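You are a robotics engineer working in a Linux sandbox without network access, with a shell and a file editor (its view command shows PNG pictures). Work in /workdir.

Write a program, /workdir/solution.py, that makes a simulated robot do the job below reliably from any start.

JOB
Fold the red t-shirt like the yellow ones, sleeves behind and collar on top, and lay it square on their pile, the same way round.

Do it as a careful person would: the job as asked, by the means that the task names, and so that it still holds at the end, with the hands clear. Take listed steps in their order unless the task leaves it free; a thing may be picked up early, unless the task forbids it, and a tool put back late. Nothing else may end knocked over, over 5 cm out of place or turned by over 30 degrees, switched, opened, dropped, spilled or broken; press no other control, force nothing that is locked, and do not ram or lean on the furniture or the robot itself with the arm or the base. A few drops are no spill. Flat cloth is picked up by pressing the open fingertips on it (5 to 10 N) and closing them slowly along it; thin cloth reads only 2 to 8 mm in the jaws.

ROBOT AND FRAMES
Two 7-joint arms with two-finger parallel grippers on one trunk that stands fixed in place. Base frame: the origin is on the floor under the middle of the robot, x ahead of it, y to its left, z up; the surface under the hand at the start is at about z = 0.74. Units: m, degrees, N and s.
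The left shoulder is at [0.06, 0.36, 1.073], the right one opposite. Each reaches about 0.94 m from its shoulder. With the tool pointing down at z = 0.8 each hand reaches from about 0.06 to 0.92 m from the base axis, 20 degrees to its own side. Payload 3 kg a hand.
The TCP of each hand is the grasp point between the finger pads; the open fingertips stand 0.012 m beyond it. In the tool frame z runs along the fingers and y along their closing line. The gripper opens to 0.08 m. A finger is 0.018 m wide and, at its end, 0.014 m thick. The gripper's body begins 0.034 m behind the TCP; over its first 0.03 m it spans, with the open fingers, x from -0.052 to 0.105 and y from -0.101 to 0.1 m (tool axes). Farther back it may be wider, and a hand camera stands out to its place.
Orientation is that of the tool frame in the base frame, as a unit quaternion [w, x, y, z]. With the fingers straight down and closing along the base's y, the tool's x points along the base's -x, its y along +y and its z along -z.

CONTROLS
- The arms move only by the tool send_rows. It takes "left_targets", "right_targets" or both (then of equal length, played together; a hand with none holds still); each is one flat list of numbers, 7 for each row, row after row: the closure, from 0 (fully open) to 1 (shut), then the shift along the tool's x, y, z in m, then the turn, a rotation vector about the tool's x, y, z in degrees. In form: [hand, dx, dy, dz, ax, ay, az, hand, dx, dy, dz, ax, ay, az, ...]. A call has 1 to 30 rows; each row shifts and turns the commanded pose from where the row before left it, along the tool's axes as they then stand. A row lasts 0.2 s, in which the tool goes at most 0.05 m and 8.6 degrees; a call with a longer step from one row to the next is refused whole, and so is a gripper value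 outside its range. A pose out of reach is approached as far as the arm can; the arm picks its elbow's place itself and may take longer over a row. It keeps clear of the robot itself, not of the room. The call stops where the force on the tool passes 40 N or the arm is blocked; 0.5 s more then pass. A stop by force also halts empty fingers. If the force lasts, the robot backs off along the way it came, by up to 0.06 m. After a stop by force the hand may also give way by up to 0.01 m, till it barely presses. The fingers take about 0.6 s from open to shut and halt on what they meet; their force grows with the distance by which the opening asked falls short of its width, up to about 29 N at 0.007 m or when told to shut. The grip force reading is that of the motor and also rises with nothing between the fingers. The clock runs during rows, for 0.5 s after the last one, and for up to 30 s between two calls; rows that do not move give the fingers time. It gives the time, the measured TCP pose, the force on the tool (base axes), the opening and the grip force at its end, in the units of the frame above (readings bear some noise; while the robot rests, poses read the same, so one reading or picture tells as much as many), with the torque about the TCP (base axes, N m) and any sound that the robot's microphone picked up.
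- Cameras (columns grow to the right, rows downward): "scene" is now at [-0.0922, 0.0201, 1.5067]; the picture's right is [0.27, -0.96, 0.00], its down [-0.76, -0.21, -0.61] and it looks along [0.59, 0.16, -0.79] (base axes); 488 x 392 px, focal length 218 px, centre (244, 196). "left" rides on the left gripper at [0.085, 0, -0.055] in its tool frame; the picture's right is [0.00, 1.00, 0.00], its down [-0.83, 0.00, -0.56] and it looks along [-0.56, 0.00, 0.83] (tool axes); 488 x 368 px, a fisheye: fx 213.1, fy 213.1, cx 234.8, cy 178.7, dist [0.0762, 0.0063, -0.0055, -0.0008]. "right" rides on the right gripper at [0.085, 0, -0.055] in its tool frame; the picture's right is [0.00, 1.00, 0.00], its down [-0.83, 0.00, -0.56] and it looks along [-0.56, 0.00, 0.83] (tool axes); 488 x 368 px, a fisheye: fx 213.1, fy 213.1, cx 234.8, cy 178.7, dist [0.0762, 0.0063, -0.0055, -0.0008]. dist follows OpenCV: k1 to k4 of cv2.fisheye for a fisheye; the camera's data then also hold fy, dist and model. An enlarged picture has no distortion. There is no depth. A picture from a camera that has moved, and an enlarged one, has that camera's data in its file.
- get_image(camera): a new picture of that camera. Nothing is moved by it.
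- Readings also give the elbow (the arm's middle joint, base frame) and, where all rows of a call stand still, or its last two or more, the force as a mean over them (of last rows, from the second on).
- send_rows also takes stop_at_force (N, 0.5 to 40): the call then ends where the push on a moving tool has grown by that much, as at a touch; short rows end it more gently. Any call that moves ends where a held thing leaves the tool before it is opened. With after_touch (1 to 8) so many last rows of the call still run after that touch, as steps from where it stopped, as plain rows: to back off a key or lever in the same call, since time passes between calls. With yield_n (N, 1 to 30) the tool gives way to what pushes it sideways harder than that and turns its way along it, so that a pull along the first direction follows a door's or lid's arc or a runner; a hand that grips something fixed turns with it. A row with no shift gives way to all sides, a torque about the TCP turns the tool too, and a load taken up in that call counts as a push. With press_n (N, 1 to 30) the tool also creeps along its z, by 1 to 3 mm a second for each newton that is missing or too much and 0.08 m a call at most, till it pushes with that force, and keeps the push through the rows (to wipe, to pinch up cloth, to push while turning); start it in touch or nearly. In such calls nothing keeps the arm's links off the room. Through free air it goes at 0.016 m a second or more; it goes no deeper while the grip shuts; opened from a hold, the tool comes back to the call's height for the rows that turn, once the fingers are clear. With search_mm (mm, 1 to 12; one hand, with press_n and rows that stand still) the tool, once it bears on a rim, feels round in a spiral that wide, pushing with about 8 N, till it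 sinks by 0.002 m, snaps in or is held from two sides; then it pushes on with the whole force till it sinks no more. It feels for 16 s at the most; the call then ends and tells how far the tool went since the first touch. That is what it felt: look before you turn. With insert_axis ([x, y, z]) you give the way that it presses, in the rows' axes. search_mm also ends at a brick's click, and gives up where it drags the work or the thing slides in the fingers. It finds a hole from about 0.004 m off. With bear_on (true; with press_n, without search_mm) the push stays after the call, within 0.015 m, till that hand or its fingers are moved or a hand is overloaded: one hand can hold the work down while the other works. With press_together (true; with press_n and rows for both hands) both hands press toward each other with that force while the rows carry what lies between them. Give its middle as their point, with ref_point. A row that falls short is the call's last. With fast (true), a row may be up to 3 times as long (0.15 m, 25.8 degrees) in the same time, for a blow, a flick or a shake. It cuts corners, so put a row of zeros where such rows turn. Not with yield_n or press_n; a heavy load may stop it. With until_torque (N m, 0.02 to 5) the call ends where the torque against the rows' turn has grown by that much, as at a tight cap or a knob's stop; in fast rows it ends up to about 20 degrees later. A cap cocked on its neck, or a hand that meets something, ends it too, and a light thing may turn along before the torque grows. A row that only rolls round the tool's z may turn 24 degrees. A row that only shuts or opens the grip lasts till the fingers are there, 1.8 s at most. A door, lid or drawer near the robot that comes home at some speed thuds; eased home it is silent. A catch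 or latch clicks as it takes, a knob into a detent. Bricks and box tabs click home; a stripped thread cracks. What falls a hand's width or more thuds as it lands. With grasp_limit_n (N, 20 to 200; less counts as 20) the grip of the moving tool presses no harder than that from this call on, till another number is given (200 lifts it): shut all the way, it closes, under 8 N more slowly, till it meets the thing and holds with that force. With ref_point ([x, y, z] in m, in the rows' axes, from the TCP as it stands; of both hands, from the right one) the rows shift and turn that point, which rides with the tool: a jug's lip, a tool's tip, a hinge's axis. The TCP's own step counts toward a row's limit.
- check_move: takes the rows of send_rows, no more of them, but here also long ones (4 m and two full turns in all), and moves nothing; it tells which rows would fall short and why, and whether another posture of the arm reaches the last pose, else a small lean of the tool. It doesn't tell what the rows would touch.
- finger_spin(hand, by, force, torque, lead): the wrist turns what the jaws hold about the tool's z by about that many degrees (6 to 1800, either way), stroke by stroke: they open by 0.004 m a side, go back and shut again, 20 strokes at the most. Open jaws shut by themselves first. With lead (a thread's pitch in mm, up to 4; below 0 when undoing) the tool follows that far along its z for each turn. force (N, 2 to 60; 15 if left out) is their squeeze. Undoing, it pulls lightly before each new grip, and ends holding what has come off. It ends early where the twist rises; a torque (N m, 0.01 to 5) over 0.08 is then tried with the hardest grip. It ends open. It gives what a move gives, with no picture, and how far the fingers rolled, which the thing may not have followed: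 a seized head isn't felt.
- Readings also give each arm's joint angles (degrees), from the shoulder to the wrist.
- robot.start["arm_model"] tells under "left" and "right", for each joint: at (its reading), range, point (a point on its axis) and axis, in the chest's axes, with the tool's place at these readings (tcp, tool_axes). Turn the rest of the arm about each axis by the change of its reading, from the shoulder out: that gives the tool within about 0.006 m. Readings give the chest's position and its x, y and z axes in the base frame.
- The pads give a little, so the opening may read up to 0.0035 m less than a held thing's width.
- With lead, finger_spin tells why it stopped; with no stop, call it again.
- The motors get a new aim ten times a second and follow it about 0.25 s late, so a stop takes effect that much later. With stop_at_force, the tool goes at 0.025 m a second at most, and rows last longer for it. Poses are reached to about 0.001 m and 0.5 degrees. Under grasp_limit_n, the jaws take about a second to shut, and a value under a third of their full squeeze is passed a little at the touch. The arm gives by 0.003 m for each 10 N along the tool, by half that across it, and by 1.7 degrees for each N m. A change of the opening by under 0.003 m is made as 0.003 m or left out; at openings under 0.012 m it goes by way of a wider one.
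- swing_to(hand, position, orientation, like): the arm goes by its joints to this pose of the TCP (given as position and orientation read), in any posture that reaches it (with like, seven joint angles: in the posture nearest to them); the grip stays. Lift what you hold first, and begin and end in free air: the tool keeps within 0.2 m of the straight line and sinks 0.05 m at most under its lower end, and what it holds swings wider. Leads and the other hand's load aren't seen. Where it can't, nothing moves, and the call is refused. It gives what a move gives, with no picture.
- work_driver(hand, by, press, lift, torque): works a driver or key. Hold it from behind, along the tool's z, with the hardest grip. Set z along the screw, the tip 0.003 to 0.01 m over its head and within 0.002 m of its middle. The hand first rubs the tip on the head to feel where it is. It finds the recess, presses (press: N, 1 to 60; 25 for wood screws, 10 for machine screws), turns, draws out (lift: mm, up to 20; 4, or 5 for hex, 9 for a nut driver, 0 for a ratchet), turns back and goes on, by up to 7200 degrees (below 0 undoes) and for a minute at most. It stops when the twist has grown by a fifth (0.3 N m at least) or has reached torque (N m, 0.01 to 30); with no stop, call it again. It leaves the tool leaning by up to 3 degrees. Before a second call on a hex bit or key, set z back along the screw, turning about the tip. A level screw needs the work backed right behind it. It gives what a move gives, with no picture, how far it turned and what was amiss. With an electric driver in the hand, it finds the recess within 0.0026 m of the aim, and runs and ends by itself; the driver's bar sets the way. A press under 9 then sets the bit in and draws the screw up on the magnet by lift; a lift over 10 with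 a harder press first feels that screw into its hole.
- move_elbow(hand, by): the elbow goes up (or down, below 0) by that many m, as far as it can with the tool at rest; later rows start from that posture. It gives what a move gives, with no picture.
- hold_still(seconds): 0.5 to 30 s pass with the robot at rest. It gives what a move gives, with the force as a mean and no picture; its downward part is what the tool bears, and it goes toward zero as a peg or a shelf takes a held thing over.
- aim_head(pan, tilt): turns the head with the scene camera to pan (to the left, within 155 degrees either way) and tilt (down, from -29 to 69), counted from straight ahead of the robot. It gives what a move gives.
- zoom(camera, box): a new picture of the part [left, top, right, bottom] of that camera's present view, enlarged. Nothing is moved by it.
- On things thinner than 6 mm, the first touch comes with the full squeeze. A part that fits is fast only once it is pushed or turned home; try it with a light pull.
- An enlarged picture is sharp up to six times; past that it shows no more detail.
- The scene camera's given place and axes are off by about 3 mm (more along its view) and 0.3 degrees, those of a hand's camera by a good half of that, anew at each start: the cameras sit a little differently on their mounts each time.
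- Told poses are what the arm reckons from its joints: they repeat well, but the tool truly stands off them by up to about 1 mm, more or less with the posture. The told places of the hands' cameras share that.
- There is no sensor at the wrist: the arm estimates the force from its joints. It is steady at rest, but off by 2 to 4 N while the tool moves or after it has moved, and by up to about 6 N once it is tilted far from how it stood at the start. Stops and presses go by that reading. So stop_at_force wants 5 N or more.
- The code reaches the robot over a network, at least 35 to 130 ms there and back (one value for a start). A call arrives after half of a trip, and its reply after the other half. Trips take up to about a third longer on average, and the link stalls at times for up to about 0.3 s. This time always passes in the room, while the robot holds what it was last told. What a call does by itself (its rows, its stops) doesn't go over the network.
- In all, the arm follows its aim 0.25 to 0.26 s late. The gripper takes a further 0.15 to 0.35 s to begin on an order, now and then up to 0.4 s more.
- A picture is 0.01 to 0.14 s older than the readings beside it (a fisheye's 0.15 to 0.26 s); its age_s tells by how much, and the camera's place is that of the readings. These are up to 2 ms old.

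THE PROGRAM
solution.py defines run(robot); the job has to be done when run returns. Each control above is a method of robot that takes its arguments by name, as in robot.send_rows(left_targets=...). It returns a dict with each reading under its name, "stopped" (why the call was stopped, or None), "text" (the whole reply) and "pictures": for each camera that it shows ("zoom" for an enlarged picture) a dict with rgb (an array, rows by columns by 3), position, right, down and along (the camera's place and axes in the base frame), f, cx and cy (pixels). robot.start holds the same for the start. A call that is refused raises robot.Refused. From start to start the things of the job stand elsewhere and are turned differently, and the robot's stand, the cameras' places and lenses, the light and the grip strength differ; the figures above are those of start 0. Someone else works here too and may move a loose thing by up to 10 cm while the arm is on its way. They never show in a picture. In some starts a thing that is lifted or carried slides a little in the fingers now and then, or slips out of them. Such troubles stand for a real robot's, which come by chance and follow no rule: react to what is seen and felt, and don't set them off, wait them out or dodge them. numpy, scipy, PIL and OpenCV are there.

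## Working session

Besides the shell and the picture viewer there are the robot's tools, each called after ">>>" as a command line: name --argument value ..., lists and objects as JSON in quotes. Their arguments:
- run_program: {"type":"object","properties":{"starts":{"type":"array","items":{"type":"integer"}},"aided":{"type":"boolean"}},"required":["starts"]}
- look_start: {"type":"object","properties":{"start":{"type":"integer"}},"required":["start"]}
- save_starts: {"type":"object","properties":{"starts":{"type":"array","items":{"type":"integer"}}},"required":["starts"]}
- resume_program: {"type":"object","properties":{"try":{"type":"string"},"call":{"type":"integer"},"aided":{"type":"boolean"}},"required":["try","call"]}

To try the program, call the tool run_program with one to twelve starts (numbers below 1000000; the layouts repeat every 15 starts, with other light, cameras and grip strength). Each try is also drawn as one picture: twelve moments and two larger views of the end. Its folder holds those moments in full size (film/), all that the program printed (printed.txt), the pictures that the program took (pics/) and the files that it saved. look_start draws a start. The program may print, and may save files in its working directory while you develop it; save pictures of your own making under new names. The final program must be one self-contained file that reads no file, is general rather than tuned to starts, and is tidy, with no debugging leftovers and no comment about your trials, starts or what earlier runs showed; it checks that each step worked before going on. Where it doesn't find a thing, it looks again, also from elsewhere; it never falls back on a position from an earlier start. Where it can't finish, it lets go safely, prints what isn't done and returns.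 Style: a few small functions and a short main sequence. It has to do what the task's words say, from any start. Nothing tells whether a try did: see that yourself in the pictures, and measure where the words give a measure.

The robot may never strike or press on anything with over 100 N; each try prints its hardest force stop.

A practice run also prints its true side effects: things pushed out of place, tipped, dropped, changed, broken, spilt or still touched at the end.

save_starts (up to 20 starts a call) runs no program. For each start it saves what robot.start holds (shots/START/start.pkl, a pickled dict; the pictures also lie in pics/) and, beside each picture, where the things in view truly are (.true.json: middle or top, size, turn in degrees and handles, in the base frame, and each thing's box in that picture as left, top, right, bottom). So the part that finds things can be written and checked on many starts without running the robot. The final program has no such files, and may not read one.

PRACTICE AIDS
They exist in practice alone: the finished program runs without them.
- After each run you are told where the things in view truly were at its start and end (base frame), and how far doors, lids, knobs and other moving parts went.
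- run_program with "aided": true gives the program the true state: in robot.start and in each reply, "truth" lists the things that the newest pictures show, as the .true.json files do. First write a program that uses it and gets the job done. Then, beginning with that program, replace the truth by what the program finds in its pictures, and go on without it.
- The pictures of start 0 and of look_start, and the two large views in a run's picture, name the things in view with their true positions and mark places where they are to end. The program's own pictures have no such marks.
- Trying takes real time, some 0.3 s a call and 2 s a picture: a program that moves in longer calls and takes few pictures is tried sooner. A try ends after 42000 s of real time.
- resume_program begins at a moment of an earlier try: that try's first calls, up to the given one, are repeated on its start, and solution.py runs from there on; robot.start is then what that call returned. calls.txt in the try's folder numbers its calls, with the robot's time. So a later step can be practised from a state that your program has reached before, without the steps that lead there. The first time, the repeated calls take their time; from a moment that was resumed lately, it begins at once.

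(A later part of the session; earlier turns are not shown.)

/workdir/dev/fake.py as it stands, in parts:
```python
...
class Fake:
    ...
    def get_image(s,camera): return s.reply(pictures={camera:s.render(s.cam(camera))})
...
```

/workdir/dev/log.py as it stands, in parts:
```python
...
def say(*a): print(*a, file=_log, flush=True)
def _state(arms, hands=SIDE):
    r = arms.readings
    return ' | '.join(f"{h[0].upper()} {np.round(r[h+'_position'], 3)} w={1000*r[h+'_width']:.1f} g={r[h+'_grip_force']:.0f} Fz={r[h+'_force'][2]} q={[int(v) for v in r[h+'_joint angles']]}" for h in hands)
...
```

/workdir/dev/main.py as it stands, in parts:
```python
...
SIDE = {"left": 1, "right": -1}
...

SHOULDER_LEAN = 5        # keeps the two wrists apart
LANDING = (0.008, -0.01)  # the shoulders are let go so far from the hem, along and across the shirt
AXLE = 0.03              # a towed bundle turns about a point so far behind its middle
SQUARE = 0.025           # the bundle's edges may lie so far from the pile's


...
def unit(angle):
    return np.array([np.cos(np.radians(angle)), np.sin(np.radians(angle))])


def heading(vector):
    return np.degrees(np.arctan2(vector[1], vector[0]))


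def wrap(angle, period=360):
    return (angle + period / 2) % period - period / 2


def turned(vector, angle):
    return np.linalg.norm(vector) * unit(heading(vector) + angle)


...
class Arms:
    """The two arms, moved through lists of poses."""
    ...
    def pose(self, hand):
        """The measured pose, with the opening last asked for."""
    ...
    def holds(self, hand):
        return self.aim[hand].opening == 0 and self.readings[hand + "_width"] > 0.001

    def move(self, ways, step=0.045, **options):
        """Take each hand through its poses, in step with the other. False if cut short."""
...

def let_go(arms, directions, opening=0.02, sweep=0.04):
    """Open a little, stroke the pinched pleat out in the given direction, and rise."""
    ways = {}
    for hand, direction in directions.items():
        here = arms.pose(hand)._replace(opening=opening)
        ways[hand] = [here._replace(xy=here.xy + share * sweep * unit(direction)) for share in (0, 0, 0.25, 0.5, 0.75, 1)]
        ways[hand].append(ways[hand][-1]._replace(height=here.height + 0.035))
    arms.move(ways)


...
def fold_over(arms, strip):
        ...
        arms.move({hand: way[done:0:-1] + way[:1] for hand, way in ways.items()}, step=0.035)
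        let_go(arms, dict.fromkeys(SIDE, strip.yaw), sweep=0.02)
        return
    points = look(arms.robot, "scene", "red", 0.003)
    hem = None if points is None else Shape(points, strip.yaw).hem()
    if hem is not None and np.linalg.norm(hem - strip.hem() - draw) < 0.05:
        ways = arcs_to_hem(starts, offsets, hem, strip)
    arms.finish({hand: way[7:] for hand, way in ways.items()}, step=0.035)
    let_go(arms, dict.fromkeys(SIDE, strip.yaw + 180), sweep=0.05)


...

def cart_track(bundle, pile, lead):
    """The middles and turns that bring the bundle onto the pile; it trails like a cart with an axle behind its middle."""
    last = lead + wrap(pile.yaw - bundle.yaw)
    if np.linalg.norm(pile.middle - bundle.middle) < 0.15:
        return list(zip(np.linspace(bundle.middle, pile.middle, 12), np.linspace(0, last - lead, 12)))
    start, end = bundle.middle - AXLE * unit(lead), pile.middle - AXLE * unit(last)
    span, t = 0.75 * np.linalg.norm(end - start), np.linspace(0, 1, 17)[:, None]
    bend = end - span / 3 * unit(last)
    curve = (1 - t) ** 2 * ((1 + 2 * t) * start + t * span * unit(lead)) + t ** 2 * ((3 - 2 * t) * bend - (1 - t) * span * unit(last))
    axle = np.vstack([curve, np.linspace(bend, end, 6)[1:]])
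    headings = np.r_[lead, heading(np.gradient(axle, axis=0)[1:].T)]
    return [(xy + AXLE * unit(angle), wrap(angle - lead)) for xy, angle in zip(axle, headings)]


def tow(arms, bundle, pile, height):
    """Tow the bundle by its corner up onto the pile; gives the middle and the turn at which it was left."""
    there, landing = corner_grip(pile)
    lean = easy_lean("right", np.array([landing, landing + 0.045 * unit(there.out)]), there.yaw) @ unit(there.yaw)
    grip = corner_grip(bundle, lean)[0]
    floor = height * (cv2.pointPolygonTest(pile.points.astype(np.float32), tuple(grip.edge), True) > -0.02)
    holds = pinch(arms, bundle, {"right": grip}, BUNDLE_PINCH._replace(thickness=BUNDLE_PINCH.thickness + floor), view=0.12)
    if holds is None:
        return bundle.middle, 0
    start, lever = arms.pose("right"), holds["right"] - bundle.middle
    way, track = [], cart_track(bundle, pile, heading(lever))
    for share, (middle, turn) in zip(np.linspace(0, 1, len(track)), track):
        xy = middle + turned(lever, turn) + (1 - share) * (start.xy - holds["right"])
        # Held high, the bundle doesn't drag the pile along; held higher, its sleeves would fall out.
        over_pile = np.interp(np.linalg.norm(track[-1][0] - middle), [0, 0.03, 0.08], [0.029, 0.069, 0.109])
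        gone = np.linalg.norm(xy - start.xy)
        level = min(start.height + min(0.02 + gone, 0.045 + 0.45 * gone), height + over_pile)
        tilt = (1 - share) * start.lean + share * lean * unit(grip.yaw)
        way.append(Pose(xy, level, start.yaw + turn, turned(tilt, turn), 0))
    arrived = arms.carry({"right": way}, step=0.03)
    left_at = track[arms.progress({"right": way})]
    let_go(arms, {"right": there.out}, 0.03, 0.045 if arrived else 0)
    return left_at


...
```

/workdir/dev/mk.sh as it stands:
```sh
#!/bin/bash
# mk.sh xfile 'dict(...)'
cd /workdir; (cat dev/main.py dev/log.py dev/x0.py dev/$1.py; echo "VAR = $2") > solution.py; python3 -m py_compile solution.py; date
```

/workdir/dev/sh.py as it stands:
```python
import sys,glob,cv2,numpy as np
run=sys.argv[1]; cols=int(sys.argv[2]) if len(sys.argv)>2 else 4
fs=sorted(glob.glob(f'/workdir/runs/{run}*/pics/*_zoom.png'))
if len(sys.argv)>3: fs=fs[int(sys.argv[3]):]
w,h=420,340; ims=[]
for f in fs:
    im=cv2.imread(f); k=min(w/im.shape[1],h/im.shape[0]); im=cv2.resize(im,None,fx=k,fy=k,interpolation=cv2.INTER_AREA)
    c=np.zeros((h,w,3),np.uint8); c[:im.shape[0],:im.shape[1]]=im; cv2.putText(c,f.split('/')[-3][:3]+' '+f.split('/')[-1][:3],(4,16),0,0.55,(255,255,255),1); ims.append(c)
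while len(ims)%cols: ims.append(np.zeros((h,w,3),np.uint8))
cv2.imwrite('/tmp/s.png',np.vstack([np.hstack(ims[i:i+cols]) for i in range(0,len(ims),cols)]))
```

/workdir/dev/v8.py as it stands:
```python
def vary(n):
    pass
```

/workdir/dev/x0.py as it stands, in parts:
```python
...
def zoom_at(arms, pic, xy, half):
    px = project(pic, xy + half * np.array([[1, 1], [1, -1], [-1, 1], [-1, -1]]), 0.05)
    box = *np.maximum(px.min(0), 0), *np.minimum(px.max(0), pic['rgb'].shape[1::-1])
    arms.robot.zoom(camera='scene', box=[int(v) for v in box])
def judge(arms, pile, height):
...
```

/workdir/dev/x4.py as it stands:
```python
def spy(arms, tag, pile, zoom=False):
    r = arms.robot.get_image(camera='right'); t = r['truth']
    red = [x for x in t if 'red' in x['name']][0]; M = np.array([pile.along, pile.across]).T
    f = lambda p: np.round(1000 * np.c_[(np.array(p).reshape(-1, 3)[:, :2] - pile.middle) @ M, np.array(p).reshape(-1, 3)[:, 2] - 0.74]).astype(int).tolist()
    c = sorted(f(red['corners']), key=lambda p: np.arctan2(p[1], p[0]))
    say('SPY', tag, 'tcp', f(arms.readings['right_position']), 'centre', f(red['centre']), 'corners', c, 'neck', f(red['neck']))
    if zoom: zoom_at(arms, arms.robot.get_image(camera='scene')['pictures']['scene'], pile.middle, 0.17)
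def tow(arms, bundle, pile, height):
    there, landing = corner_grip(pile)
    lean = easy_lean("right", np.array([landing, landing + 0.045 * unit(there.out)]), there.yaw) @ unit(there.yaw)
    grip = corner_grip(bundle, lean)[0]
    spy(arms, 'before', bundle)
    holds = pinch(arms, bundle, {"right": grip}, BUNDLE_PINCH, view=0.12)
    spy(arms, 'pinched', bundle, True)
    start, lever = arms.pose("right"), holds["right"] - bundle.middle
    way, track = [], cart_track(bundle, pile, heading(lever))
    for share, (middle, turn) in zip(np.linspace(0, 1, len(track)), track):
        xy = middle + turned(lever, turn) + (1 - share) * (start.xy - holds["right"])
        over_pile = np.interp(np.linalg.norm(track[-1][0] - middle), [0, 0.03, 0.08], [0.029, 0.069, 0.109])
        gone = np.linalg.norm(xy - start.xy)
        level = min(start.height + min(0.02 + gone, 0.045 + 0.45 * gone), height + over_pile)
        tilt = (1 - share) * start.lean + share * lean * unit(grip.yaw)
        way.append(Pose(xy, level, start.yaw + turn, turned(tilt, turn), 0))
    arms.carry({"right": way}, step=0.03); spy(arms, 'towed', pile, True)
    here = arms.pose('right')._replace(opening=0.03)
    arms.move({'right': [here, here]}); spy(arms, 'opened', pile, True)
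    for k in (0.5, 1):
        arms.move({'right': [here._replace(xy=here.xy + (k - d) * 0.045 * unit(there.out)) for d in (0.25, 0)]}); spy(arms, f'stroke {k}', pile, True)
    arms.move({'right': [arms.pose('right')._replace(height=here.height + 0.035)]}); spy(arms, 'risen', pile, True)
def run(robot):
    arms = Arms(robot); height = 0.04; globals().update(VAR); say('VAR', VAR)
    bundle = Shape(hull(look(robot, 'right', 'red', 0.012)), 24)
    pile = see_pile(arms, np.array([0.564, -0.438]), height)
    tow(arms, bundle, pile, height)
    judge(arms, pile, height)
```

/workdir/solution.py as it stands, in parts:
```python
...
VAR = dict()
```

>>> resume_program --try "018_start89" --call 70 --aided true

```text
start 89: the program ran to its end; ended at 158 s after 39 calls; force stops 0; side effects: none; picture: runs/019_start89/film.png
truly, at the start (base frame, m): small red t-shirt middle [0.52, 0.033, 0.742], its own corners (two of the hem, then the upper outer ends) [[0.283, -0.126, 0.742], [0.294, 0.207, 0.742], [0.643, 0.282, 0.743], [0.627, -0.223, 0.743]], the middle of its top edge [0.723, 0.027, 0.742], 100% lying open; folded yellow t-shirt middle [0.565, -0.439, 0.771], turned -111.0 degrees; folded yellow t-shirt middle [0.574, -0.435, 0.75], turned -114.0 degrees
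truly, at the end (base frame, m): small red t-shirt middle [0.544, -0.448, 0.794], its own corners (two of the hem, then the upper outer ends) [[0.643, -0.452, 0.791], [0.614, -0.492, 0.79], [0.589, -0.406, 0.801], [0.582, -0.47, 0.786]], the middle of its top edge [0.648, -0.485, 0.783], 27% lying open; folded yellow t-shirt middle [0.565, -0.439, 0.771], turned -111.0 degrees; folded yellow t-shirt middle [0.574, -0.435, 0.75], turned -114.0 degrees; small spray bottle trigger middle [0.915, -0.581, 0.92], turned to -0.0 degrees (shut 0.0, open 20.0); small spray bottle middle [0.925, -0.61, 0.852], turned -70.0 degrees
truly, parts that move: small spray bottle trigger turns from 0 (shut) to 20 (open) degrees: -0 at the start, -0 to -0 on the way, -0 at the end
```

```bash
cd /workdir; grep -E "SPY|JUDGE|EXTENT|pinch|shift" runs/019_start89/log.txt | cut -c1-260; python3 dev/sh.py 019 4
```

```text
SPY before tcp [[-275, -77, 270]] centre [[-6, 1, 13]] corners [[-96, -89, 12], [103, -80, 21], [93, 92, 21], [-94, 93, 9]] neck [[103, 3, 3]]
shift [0.002 0.001]
pinch (-0.006, 0.05, 0.008, 9) {'right': (9.1, 25, [0.0, -5.0])} 
SPY pinched tcp [[-70, -56, 19]] centre [[-6, 0, 12]] corners [[-100, -54, 11], [103, -84, 21], [91, 92, 21], [-96, 87, 9]] neck [[103, 1, 2]]
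SPY towed tcp [[-74, -55, 68]] centre [[1, 4, 54]] corners [[-101, -49, 55], [95, -95, 48], [108, 93, 60], [-80, 98, 70]] neck [[112, -2, 43]]
SPY opened tcp [[-74, -55, 67]] centre [[2, 5, 54]] corners [[-93, -63, 67], [101, -89, 54], [107, 94, 58], [-79, 99, 69]] neck [[112, -2, 43]]
SPY stroke 0.5 tcp [[-84, -75, 68]] centre [[-3, -2, 54]] corners [[-105, -80, 63], [101, -93, 54], [101, 89, 61], [-84, 92, 50]] neck [[107, -6, 43]]
SPY stroke 1 tcp [[-93, -95, 68]] centre [[-14, -17, 54]] corners [[-114, -99, 62], [94, -101, 54], [82, 79, 62], [-102, 73, 51]] neck [[95, -15, 43]]
SPY risen tcp [[-93, -96, 103]] centre [[-15, -16, 54]] corners [[-112, -102, 61], [94, -101, 52], [82, 80, 61], [-102, 73, 49]] neck [[96, -14, 43]]
JUDGE centre [[-16, -16, 12]] corners [[-113, -102, 19], [93, -100, 10], [79, 81, 19], [-105, 72, 7]] neck [[94, -13, 1]] own [[77, 16, 9], [65, -32, 8], [11, 39, 19], [27, -23, 4]] top 0.822 {'lies_open': 0.27}
EXTENT u -123.0 106.0 v -116.0 88.0 (pile +-114, +-94) yellow moved [ 2. -1.] red yaw 1.1
```

View /tmp/s.png

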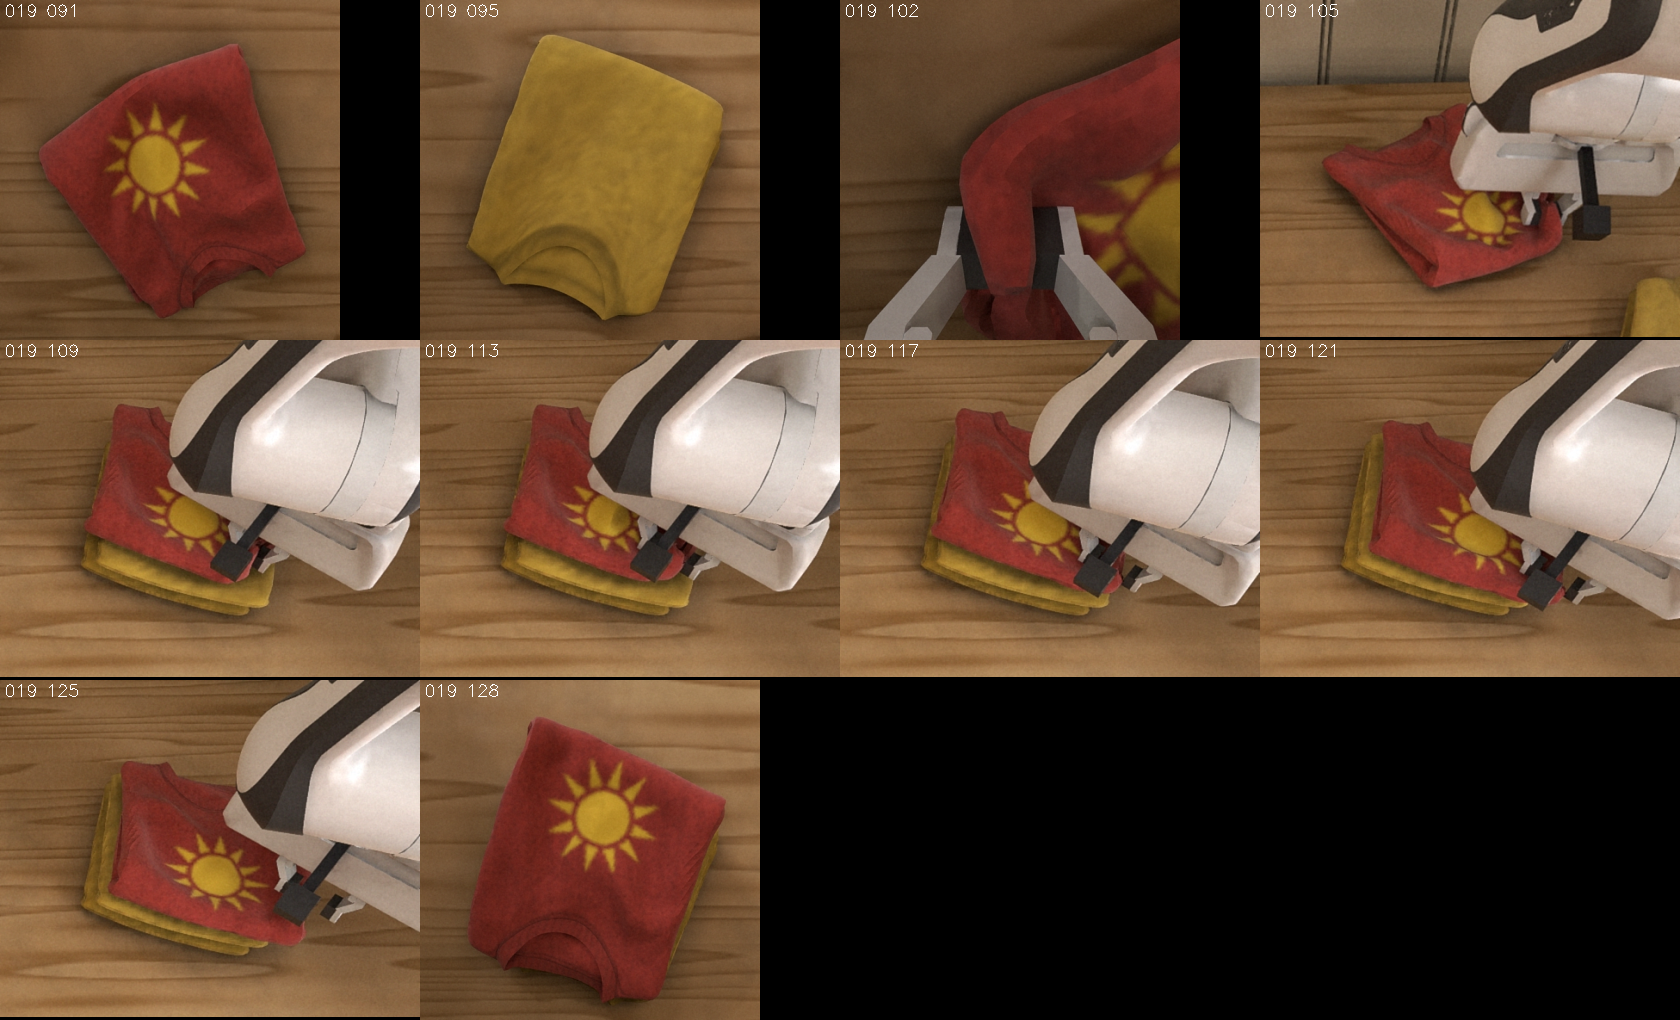

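```bash
cd /workdir && python3 - <<'EOF'
s=open('dev/x4.py').read()
a=s.index("    here = arms.pose('right')._replace(opening=0.03)"); b=s.index("def run(robot)")
s=s[:a]+'''    here = arms.pose('right')._replace(opening=VAR['opening'])
    arms.move({'right': [here, here]}); spy(arms, 'opened', pile)
    for k in (0.5, 1):
        arms.move({'right': [here._replace(xy=here.xy + (k - d) * VAR['sweep'] * unit(there.out), height=here.height + np.interp(k - d, *VAR['rise'])) for d in (0.25, 0)]}); spy(arms, f'stroke {k}', pile, True)
    arms.move({'right': [arms.pose('right')._replace(height=here.height + 0.045)]}); spy(arms, 'risen', pile, True)
'''+s[b:]
s=s.replace("    judge(arms, pile, height)\n","    judge(arms, pile, height); zoom_at(arms, robot.get_image(camera='scene')['pictures']['scene'], pile.middle, 0.14)\n").replace("globals().update(VAR); ","")
open('dev/x4.py','w').write(s)
EOF
dev/mk.sh x4 'dict(opening=0.03, sweep=0.045, rise=([0,1],[0,0.025]))'
```

```text
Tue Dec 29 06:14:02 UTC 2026
```

>>> resume_program --try "018_start89" --call 70 --aided true

```text
start 89: the program ran to its end; ended at 154 s after 39 calls; force stops 0; side effects: none; picture: runs/020_start89/film.png
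truly, at the start (base frame, m): small red t-shirt middle [0.52, 0.033, 0.742], its own corners (two of the hem, then the upper outer ends) [[0.283, -0.126, 0.742], [0.294, 0.207, 0.742], [0.643, 0.282, 0.743], [0.627, -0.223, 0.743]], the middle of its top edge [0.723, 0.027, 0.742], 100% lying open; folded yellow t-shirt middle [0.565, -0.439, 0.771], turned -111.0 degrees; folded yellow t-shirt middle [0.574, -0.435, 0.75], turned -114.0 degrees
truly, at the end (base frame, m): small red t-shirt middle [0.568, -0.436, 0.794], its own corners (two of the hem, then the upper outer ends) [[0.664, -0.454, 0.792], [0.633, -0.487, 0.789], [0.62, -0.397, 0.799], [0.602, -0.463, 0.786]], the middle of its top edge [0.669, -0.482, 0.782], 27% lying open; folded yellow t-shirt middle [0.565, -0.439, 0.771], turned -111.0 degrees; folded yellow t-shirt middle [0.574, -0.435, 0.75], turned -114.0 degrees; small spray bottle middle [0.925, -0.61, 0.852], turned -70.0 degrees
truly, parts that move: small spray bottle trigger turns from 0 (shut) to 20 (open) degrees: -0 at the start, -0 to -0 on the way, -0 at the end
```

```bash
cd /workdir; d=$(ls -d runs/* | tail -1); echo $d; grep -E "SPY|JUDGE|EXTENT|pinch|shift" $d/log.txt | cut -c1-260; python3 dev/sh.py $(basename $d) 3 4
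```

```text
runs/020_start89
SPY before tcp [[-276, -77, 270]] centre [[-6, 0, 13]] corners [[-96, -90, 12], [103, -80, 21], [93, 92, 21], [-94, 93, 9]] neck [[103, 3, 3]]
shift [0.003 0.   ]
pinch (-0.006, 0.05, 0.008, 9) {'right': (9.1, 25, [0.0, -5.0])} 
SPY pinched tcp [[-70, -56, 19]] centre [[-6, 0, 12]] corners [[-101, -54, 10], [103, -84, 21], [91, 93, 20], [-96, 87, 9]] neck [[102, 2, 2]]
SPY towed tcp [[-73, -55, 66]] centre [[3, 4, 54]] corners [[-100, -50, 51], [96, -98, 49], [110, 90, 61], [-76, 99, 59]] neck [[114, -4, 42]]
SPY opened tcp [[-73, -55, 65]] centre [[4, 4, 54]] corners [[-92, -62, 65], [95, -97, 49], [111, 92, 59], [-76, 100, 69]] neck [[114, -4, 42]]
SPY stroke 0.5 tcp [[-83, -75, 78]] centre [[3, 3, 54]] corners [[-102, -72, 50], [102, -92, 51], [111, 91, 59], [-76, 100, 69]] neck [[113, -5, 42]]
SPY stroke 1 tcp [[-92, -95, 91]] centre [[3, 3, 54]] corners [[-102, -72, 52], [102, -92, 52], [111, 91, 59], [-76, 100, 69]] neck [[114, -4, 42]]
SPY risen tcp [[-92, -95, 111]] centre [[3, 3, 54]] corners [[-102, -72, 52], [102, -92, 52], [111, 91, 59], [-76, 100, 69]] neck [[114, -4, 42]]
JUDGE centre [[2, 4, 12]] corners [[-103, -72, 10], [101, -91, 10], [109, 92, 17], [-78, 101, 27]] neck [[113, -3, 0]] own [[98, 21, 10], [81, -20, 7], [36, 59, 17], [43, -9, 4]] top 0.82 {'lies_open': 0.27}
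EXTENT u -109.0 129.0 v -99.0 110.0 (pile +-114, +-94) yellow moved [ 1. -1.] red yaw -5.9
```

View /tmp/s.png

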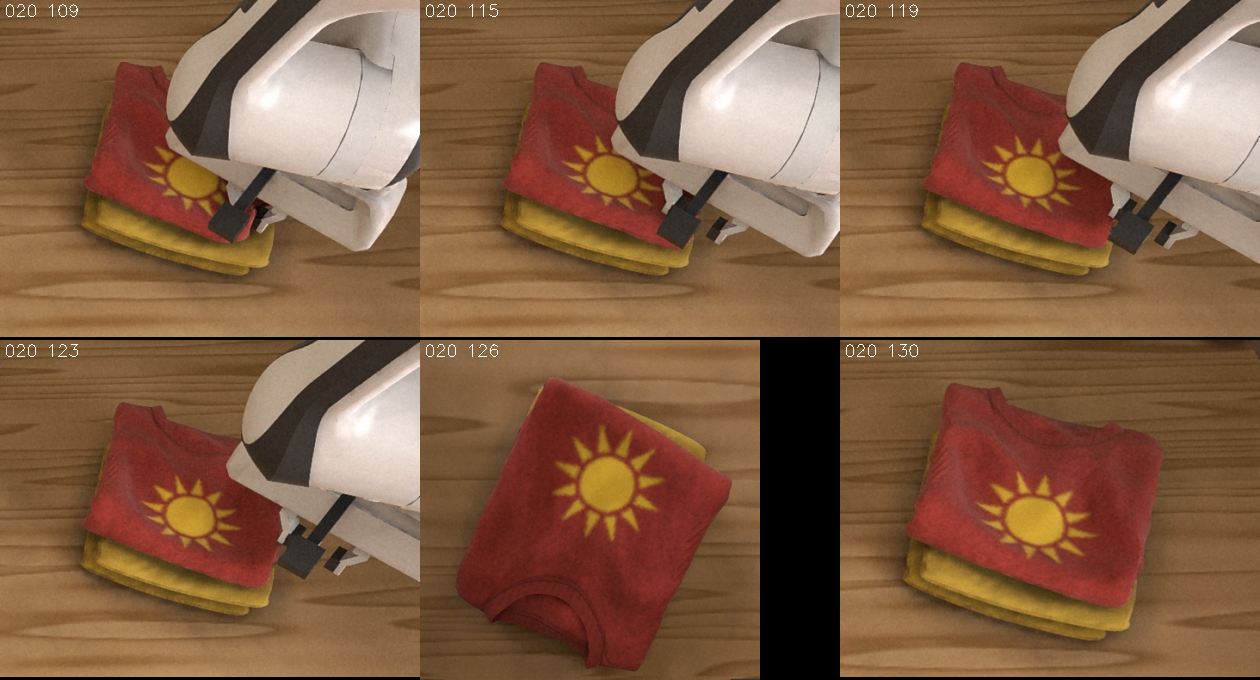

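```bash
cd /workdir && python3 - <<'EOF'
s=open('dev/x4.py').read()
s=s.replace("xy = middle + turned(lever, turn) + (1 - share)","xy = middle + turned(lever + share * VAR['over'] * unit(heading(lever)), turn) + (1 - share)")
s=s.replace("say('VAR', VAR)","say('VAR', VAR); globals()['AXLE'] = VAR['axle']")
open('dev/x4.py','w').write(s)
EOF
dev/mk.sh x4 'dict(opening=0.03, sweep=0.045, rise=([0,1],[0,0.025]), over=0.01, axle=0.005)'
```

```text
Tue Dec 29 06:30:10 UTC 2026
```

>>> resume_program --try "018_start89" --call 70 --aided true

```text
start 89: the program ran to its end; ended at 153 s after 39 calls; force stops 0; side effects: none; picture: runs/021_start89/film.png
truly, at the start (base frame, m): small red t-shirt middle [0.52, 0.033, 0.742], its own corners (two of the hem, then the upper outer ends) [[0.283, -0.126, 0.742], [0.294, 0.207, 0.742], [0.643, 0.282, 0.743], [0.627, -0.223, 0.743]], the middle of its top edge [0.723, 0.027, 0.742], 100% lying open; folded yellow t-shirt middle [0.565, -0.439, 0.771], turned -111.0 degrees; folded yellow t-shirt middle [0.574, -0.435, 0.75], turned -114.0 degrees
truly, at the end (base frame, m): small red t-shirt middle [0.558, -0.437, 0.794], its own corners (two of the hem, then the upper outer ends) [[0.652, -0.451, 0.791], [0.623, -0.489, 0.789], [0.608, -0.397, 0.801], [0.592, -0.464, 0.786]], the middle of its top edge [0.66, -0.481, 0.783], 27% lying open; folded yellow t-shirt middle [0.565, -0.439, 0.771], turned -111.0 degrees; folded yellow t-shirt middle [0.574, -0.435, 0.75], turned -114.0 degrees; small spray bottle middle [0.925, -0.61, 0.852], turned -70.0 degrees
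truly, parts that move: small spray bottle trigger turns from 0 (shut) to 20 (open) degrees: -0 at the start, -0 to -0 on the way, -0 at the end
```

```bash
cd /workdir; d=$(ls -d runs/* | tail -1); echo $d; grep -E "SPY|JUDGE|EXTENT|pinch|shift" $d/log.txt | cut -c1-260; python3 dev/sh.py $(basename $d) 3 4
```

```text
runs/021_start89
SPY before tcp [[-276, -76, 271]] centre [[-6, 0, 13]] corners [[-96, -90, 12], [103, -80, 21], [93, 92, 21], [-94, 93, 9]] neck [[103, 3, 3]]
shift [0.003 0.   ]
pinch (-0.006, 0.05, 0.008, 9) {'right': (9.1, 25, [0.0, -5.0])} 
SPY pinched tcp [[-70, -56, 19]] centre [[-6, 0, 12]] corners [[-101, -54, 10], [102, -84, 21], [91, 93, 20], [-96, 88, 9]] neck [[103, 1, 2]]
SPY towed tcp [[-81, -60, 66]] centre [[-6, 0, 54]] corners [[-107, -55, 52], [99, -92, 56], [100, 89, 61], [-86, 96, 49]] neck [[106, -5, 43]]
SPY opened tcp [[-81, -60, 66]] centre [[-5, 1, 54]] corners [[-99, -67, 64], [99, -92, 56], [100, 90, 59], [-86, 96, 49]] neck [[106, -5, 43]]
SPY stroke 0.5 tcp [[-90, -81, 78]] centre [[-6, 0, 54]] corners [[-107, -80, 59], [98, -93, 54], [99, 90, 60], [-86, 96, 49]] neck [[105, -6, 43]]
SPY stroke 1 tcp [[-100, -101, 90]] centre [[-6, 0, 54]] corners [[-109, -78, 52], [98, -93, 54], [99, 90, 60], [-86, 96, 49]] neck [[105, -6, 43]]
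SPY risen tcp [[-100, -101, 111]] centre [[-6, 0, 54]] corners [[-109, -78, 52], [98, -93, 54], [99, 90, 60], [-86, 96, 49]] neck [[105, -6, 43]]
JUDGE centre [[-7, -1, 12]] corners [[-110, -80, 10], [98, -92, 12], [97, 91, 18], [-89, 94, 7]] neck [[104, -5, 1]] own [[86, 20, 9], [72, -26, 7], [25, 55, 19], [34, -14, 4]] top 0.822 {'lies_open': 0.27}
EXTENT u -118.0 117.0 v -101.0 103.0 (pile +-114, +-94) yellow moved [ 1. -0.] red yaw -3.9
```

View /tmp/s.png

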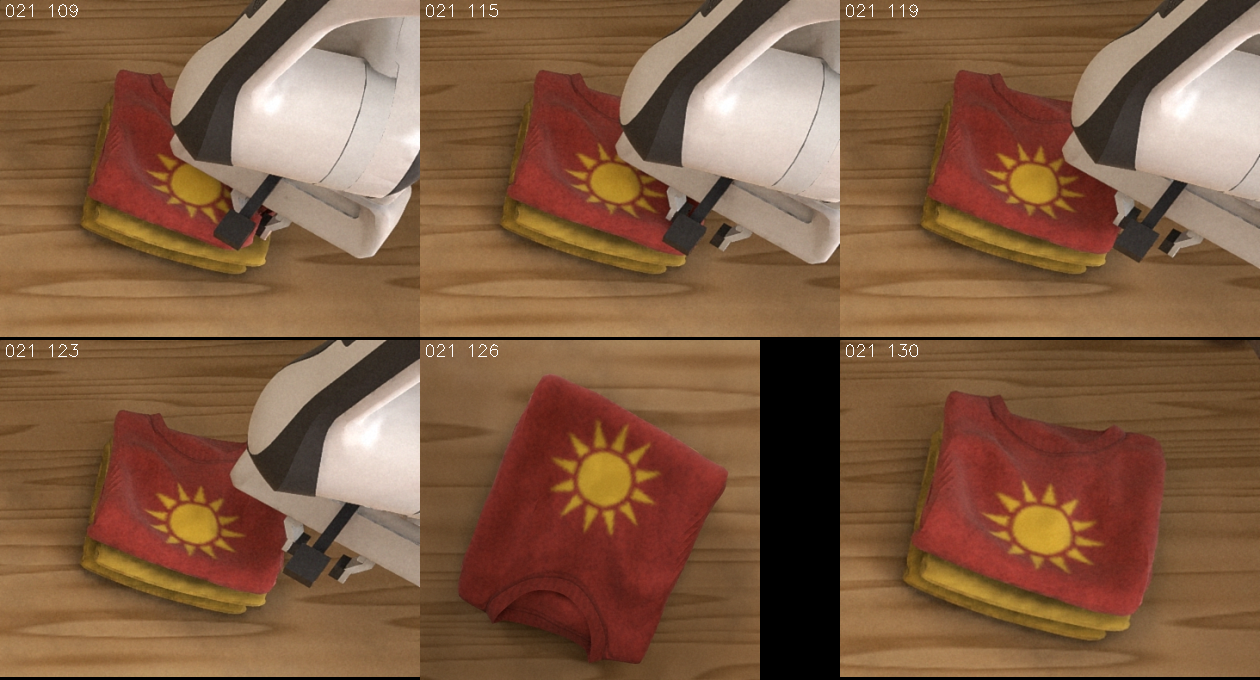

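```bash
cd /workdir && python3 - <<'EOF'
s=open('dev/main.py').read()
def rep(a,b,n=1):
    global s
    assert s.count(a)==n,(a,s.count(a)); s=s.replace(a,b)
rep('''SHOULDER_LEAN = 5        # keeps the two wrists apart
LANDING = (0.008, -0.01)  # the shoulders are let go so far from the hem, along and across the shirt
AXLE = 0.03              # a towed bundle turns about a point so far behind its middle
SQUARE = 0.025           # the bundle's edges may lie so far from the pile's
''','''SHOULDER_LEAN = 5          # keeps the two wrists apart
LANDING = (-0.005, -0.01)  # where the shoulders are laid, from the hem, along and across the shirt
TOW_LAG = 0.01             # a towed bundle falls behind the hand by so much
SQUARE = 0.025             # the bundle's edges may lie so far from the pile's
''')
rep('''def let_go(arms, directions, opening=0.02, sweep=0.04):
    """Open a little, stroke the pinched pleat out in the given direction, and rise."""
    ways = {}
    for hand, direction in directions.items():
        here = arms.pose(hand)._replace(opening=opening)
        ways[hand] = [here._replace(xy=here.xy + share * sweep * unit(direction)) for share in (0, 0, 0.25, 0.5, 0.75, 1)]
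        ways[hand].append(ways[hand][-1]._replace(height=here.height + 0.035))
''','''def let_go(arms, directions, opening=0.02, sweep=0.04, rise=0.0):
    """Open a little, stroke the pinched pleat out in the given direction, and lift the hand."""
    ways = {}
    for hand, direction in directions.items():
        here = arms.pose(hand)._replace(opening=opening)
        ways[hand] = [here._replace(xy=here.xy + share * sweep * unit(direction), height=here.height + share * rise)
                      for share in (0, 0, 0.25, 0.5, 0.75, 1)]
        ways[hand].append(ways[hand][-1]._replace(height=here.height + rise + 0.035))
''')
rep('dict.fromkeys(SIDE, strip.yaw + 180), sweep=0.05)','dict.fromkeys(SIDE, strip.yaw + 180), sweep=0.06)')
a=s.index('def cart_track'); b=s.index('def tow(')
s=s[:a]+'''def tow_track(bundle, pile, lead):
    """The middles and turns that bring the bundle onto the pile, as it trails behind the corner that leads."""
    last = lead + wrap(pile.yaw - bundle.yaw)
    start, end = bundle.middle, pile.middle + TOW_LAG * unit(last)
    span, t = 0.75 * np.linalg.norm(end - start), np.linspace(0, 1, 17)[:, None]
    if span < 0.12:
        return list(zip(np.linspace(start, end, 12), np.linspace(0, last - lead, 12)))
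    bend = end - span / 3 * unit(last)
    curve = ((1 - t) ** 2 * ((1 + 2 * t) * start + t * span * unit(lead))
             + t ** 2 * ((3 - 2 * t) * bend - (1 - t) * span * unit(last)))
    middles = np.vstack([curve, np.linspace(bend, end, 6)[1:]])
    return list(zip(middles, np.r_[0, wrap(heading(np.gradient(middles, axis=0)[1:].T) - lead)]))


'''+s[b:]
rep('cart_track(','tow_track(')
rep('''    let_go(arms, {"right": there.out}, 0.03, 0.045 if arrived else 0)
''','''    let_go(arms, {"right": there.out}, opening=0.03, sweep=0.045 if arrived else 0, rise=0.025)
''')
open('dev/main.py','w').write(s)
EOF
cat > dev/v9.py <<'EOF'
SLIP = {}
def vary(n):
    SLIP.update({3: dict(call=0, hand='left', at=0.3), 2: dict(call=1, hand='left', at=0.55), 4: dict(call=2, hand='left', at=0.75),
                 13: dict(call=3, hand='right', at=0.3), 5: dict(call=4, hand='right', at=0.35), 9: dict(call=4, hand='right', at=0.75)}.get(n, {}))
    say('slip plan', SLIP)
_carried = [0]; _play2 = Arms.play
def _slipping(self, paths, options):
    if 'press_n' not in options and all(self.holds(h) and p[-1].opening == 0 for h, p in paths.items()):
        _carried[0] += 1
        if SLIP and _carried[0] - 1 == SLIP['call']:
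            h = SLIP['hand']; k = int(SLIP['at'] * len(paths[h])); SLIP.clear()
            _play2(self, {x: p[:k + 1] for x, p in paths.items()}, options)
            p = self.pose(h); _play2(self, {h: [p] + [p._replace(opening=0.04)] * 4 + [p._replace(opening=0.04, height=p.height + 0.011)] * 2 + [p._replace(height=p.height + 0.011)] * 5}, {})
            self.aim.update({x: q[-1] for x, q in paths.items()}); say('SLIPPED', h, k, _state(self)); self.robot.get_image(camera='scene')
            return False
    return _play2(self, paths, options)
Arms.play = _slipping
EOF
cat dev/main.py dev/log.py dev/v8.py > solution.py; python3 dev/fake.py 0 1 2 3 4 5 6 7 8 9 10 11 12 13 14 | cut -c1-150; cat dev/main.py dev/log.py dev/v9.py > solution.py;  python3 dev/fake.py -v 5 | cut -c1-150 | grep -v ^true
```

```text
== 0 time 118 calls 87 stage 4 0X-gap:0.15 1X-gap:0.13 2X-gap:0.15 2r-open:0.78 end off [-0.009 -0.003] 0.1
== 1 time 117 calls 86 stage 4 0X-gap:0.13 1X-gap:0.15 end off [-0.006 -0.005] 0.8
== 2 time 117 calls 86 stage 4 0X-gap:0.15 1X-gap:0.12 2X-gap:0.14 end off [-0.007 -0.007] -0.0
== 3 time 117 calls 86 stage 4 1X-gap:0.13 2X-gap:0.15 end off [-0.006 -0.006] 0.0
== 4 time 119 calls 87 stage 4 0X-gap:0.11 1X-gap:0.13 end off [-0.006 -0.006] -0.0
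== 5 time 117 calls 86 stage 4 1X-gap:0.12 2X-gap:0.14 end off [-0.007 -0.006] 0.1
== 6 time 127 calls 93 stage 4 0X-gap:0.15 1X-gap:0.11 2X-gap:0.13 end off [-0.006 -0.006] 0.6
== 7 time 118 calls 86 stage 4 1X-gap:0.08 2X-gap:0.10 2r-open:0.77 end off [-0.004 -0.008] 0.1
== 8 time 118 calls 86 stage 4 1X-gap:0.13 end off [-0.003 -0.008] 0.0
== 9 time 115 calls 86 stage 4 1X-gap:0.13 2X-gap:0.14 end off [-0.005 -0.007] 0.2
== 10 time 119 calls 87 stage 4 0X-gap:0.13 1X-gap:0.15 3r-shut:0.33 3r-open:0.31 4r-open:0.33 end off [-0.01  -0.002] 1.1
== 11 time 122 calls 87 stage 4 0X-gap:0.13 1X-gap:0.14 end off [-0.008 -0.   ] 0.9
== 12 time 128 calls 93 stage 4 0X-gap:0.11 1X-gap:0.11 2X-gap:0.14 end off [-0.006 -0.007] 0.4
== 13 time 117 calls 86 stage 4  end off [-0.006 -0.008] 0.1
== 14 time 119 calls 87 stage 4 0X-gap:0.13 end off [-0.008 -0.002] 0.0
== 5 time 132 calls 99 stage 6 1X-gap:0.12 2X-gap:0.14 end off [ 0.013 -0.015] 0.0
layout 5 [([0.569, -0.475, 0.771], 10.0), ([0.58, -0.463, 0.75], 7.0)]
slip plan {'call': 4, 'hand': 'right', 'at': 0.35}
pile mid=[ 0.5689 -0.4752] yaw=10.0 L=0.235 W=0.188 notch 0.013 height 0.042
shift [-0.001  0.   ]
shift [0. 0.]
pinch (0.006, 0.033, 0.003, 7) {'left': (3.0, 25, [6.0, 5.0]), 'right': (3.0, 25, [0.0, 0.0])} 
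flap 1 ['left', 'right']
shift [0. 0.]
shift [0. 0.]
pinch (0.006, 0.033, 0.003, 7) {'right': (3.0, 25, [7.0, -4.0]), 'left': (3.0, 25, [0.0, 0.0])} 
flap -1 ['right', 'left']
strip mid=[ 0.5168 -0.0229] yaw=5.2 L=0.447 W=0.182 widths [0.1809 0.1813 0.1808 0.1799 0.1802] neck off -0.001
shift [0.001 0.001]
shift [ 0.    -0.002]
pinch (0.006, 0.044, 0.005, 9) {'left': (3.0, 25, [5.0, 5.0]), 'right': (3.0, 25, [5.0, -5.0])} 
fold_over None
bundle mid=[ 0.5306 -0.0327] yaw=185.2 L=0.227 W=0.182 from above mid=[ 0.5279 -0.0324] yaw=185.2 L=0.224 W=0.179
slid [ 0.5306 -0.0327] to [ 0.7893 -0.2433] -175.3 made (array([ 0.7893, -0.2433]), np.float64(-175.28828714149307))
seen mid=[ 0.7912 -0.2434] yaw=9.7 L=0.224 W=0.179 about 10 square False
shift [ 0.001 -0.001]
pinch (-0.006, 0.05, np.float64(0.008), 9) {'right': (3.0, 25, [-1.0, -5.0])} 
SLIPPED right 8 L [0.62 0.32 1.01] w=20.0 g=0 Fz=0.0 q=[10, 5, 4, 119, 0, 55, 15] | R [ 0.656 -0.387  0.871] w=3.0 g=25 Fz=0.0 q=[13, 1, 4, 131, 0, 47
towed (array([ 0.7159, -0.3218]), np.float64(0.774517968633802)) from mid=[ 0.7912 -0.2434] yaw=9.7 L=0.224 W=0.179 to mid=[ 0.5688 -0.4752] yaw=9.9 L
seen mid=[ 0.7147 -0.3216] yaw=10.5 L=0.217 W=0.173 about 10 square False
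shift [-0.018  0.008]
pinch (-0.006, 0.05, np.float64(0.05), 9) {'right': (3.0, 25, [-1.0, -5.0])} 
towed (array([ 0.5617, -0.4823]), np.float64(-0.6195156155895063)) from mid=[ 0.7147 -0.3216] yaw=10.5 L=0.217 W=0.173 to mid=[ 0.5688 -0.4752] yaw=9.
on pile mid=[ 0.5817 -0.4907] yaw=9.8 L=0.226 W=0.181
seen mid=[ 0.5817 -0.4907] yaw=9.8 L=0.226 W=0.181 about 10 square True
```

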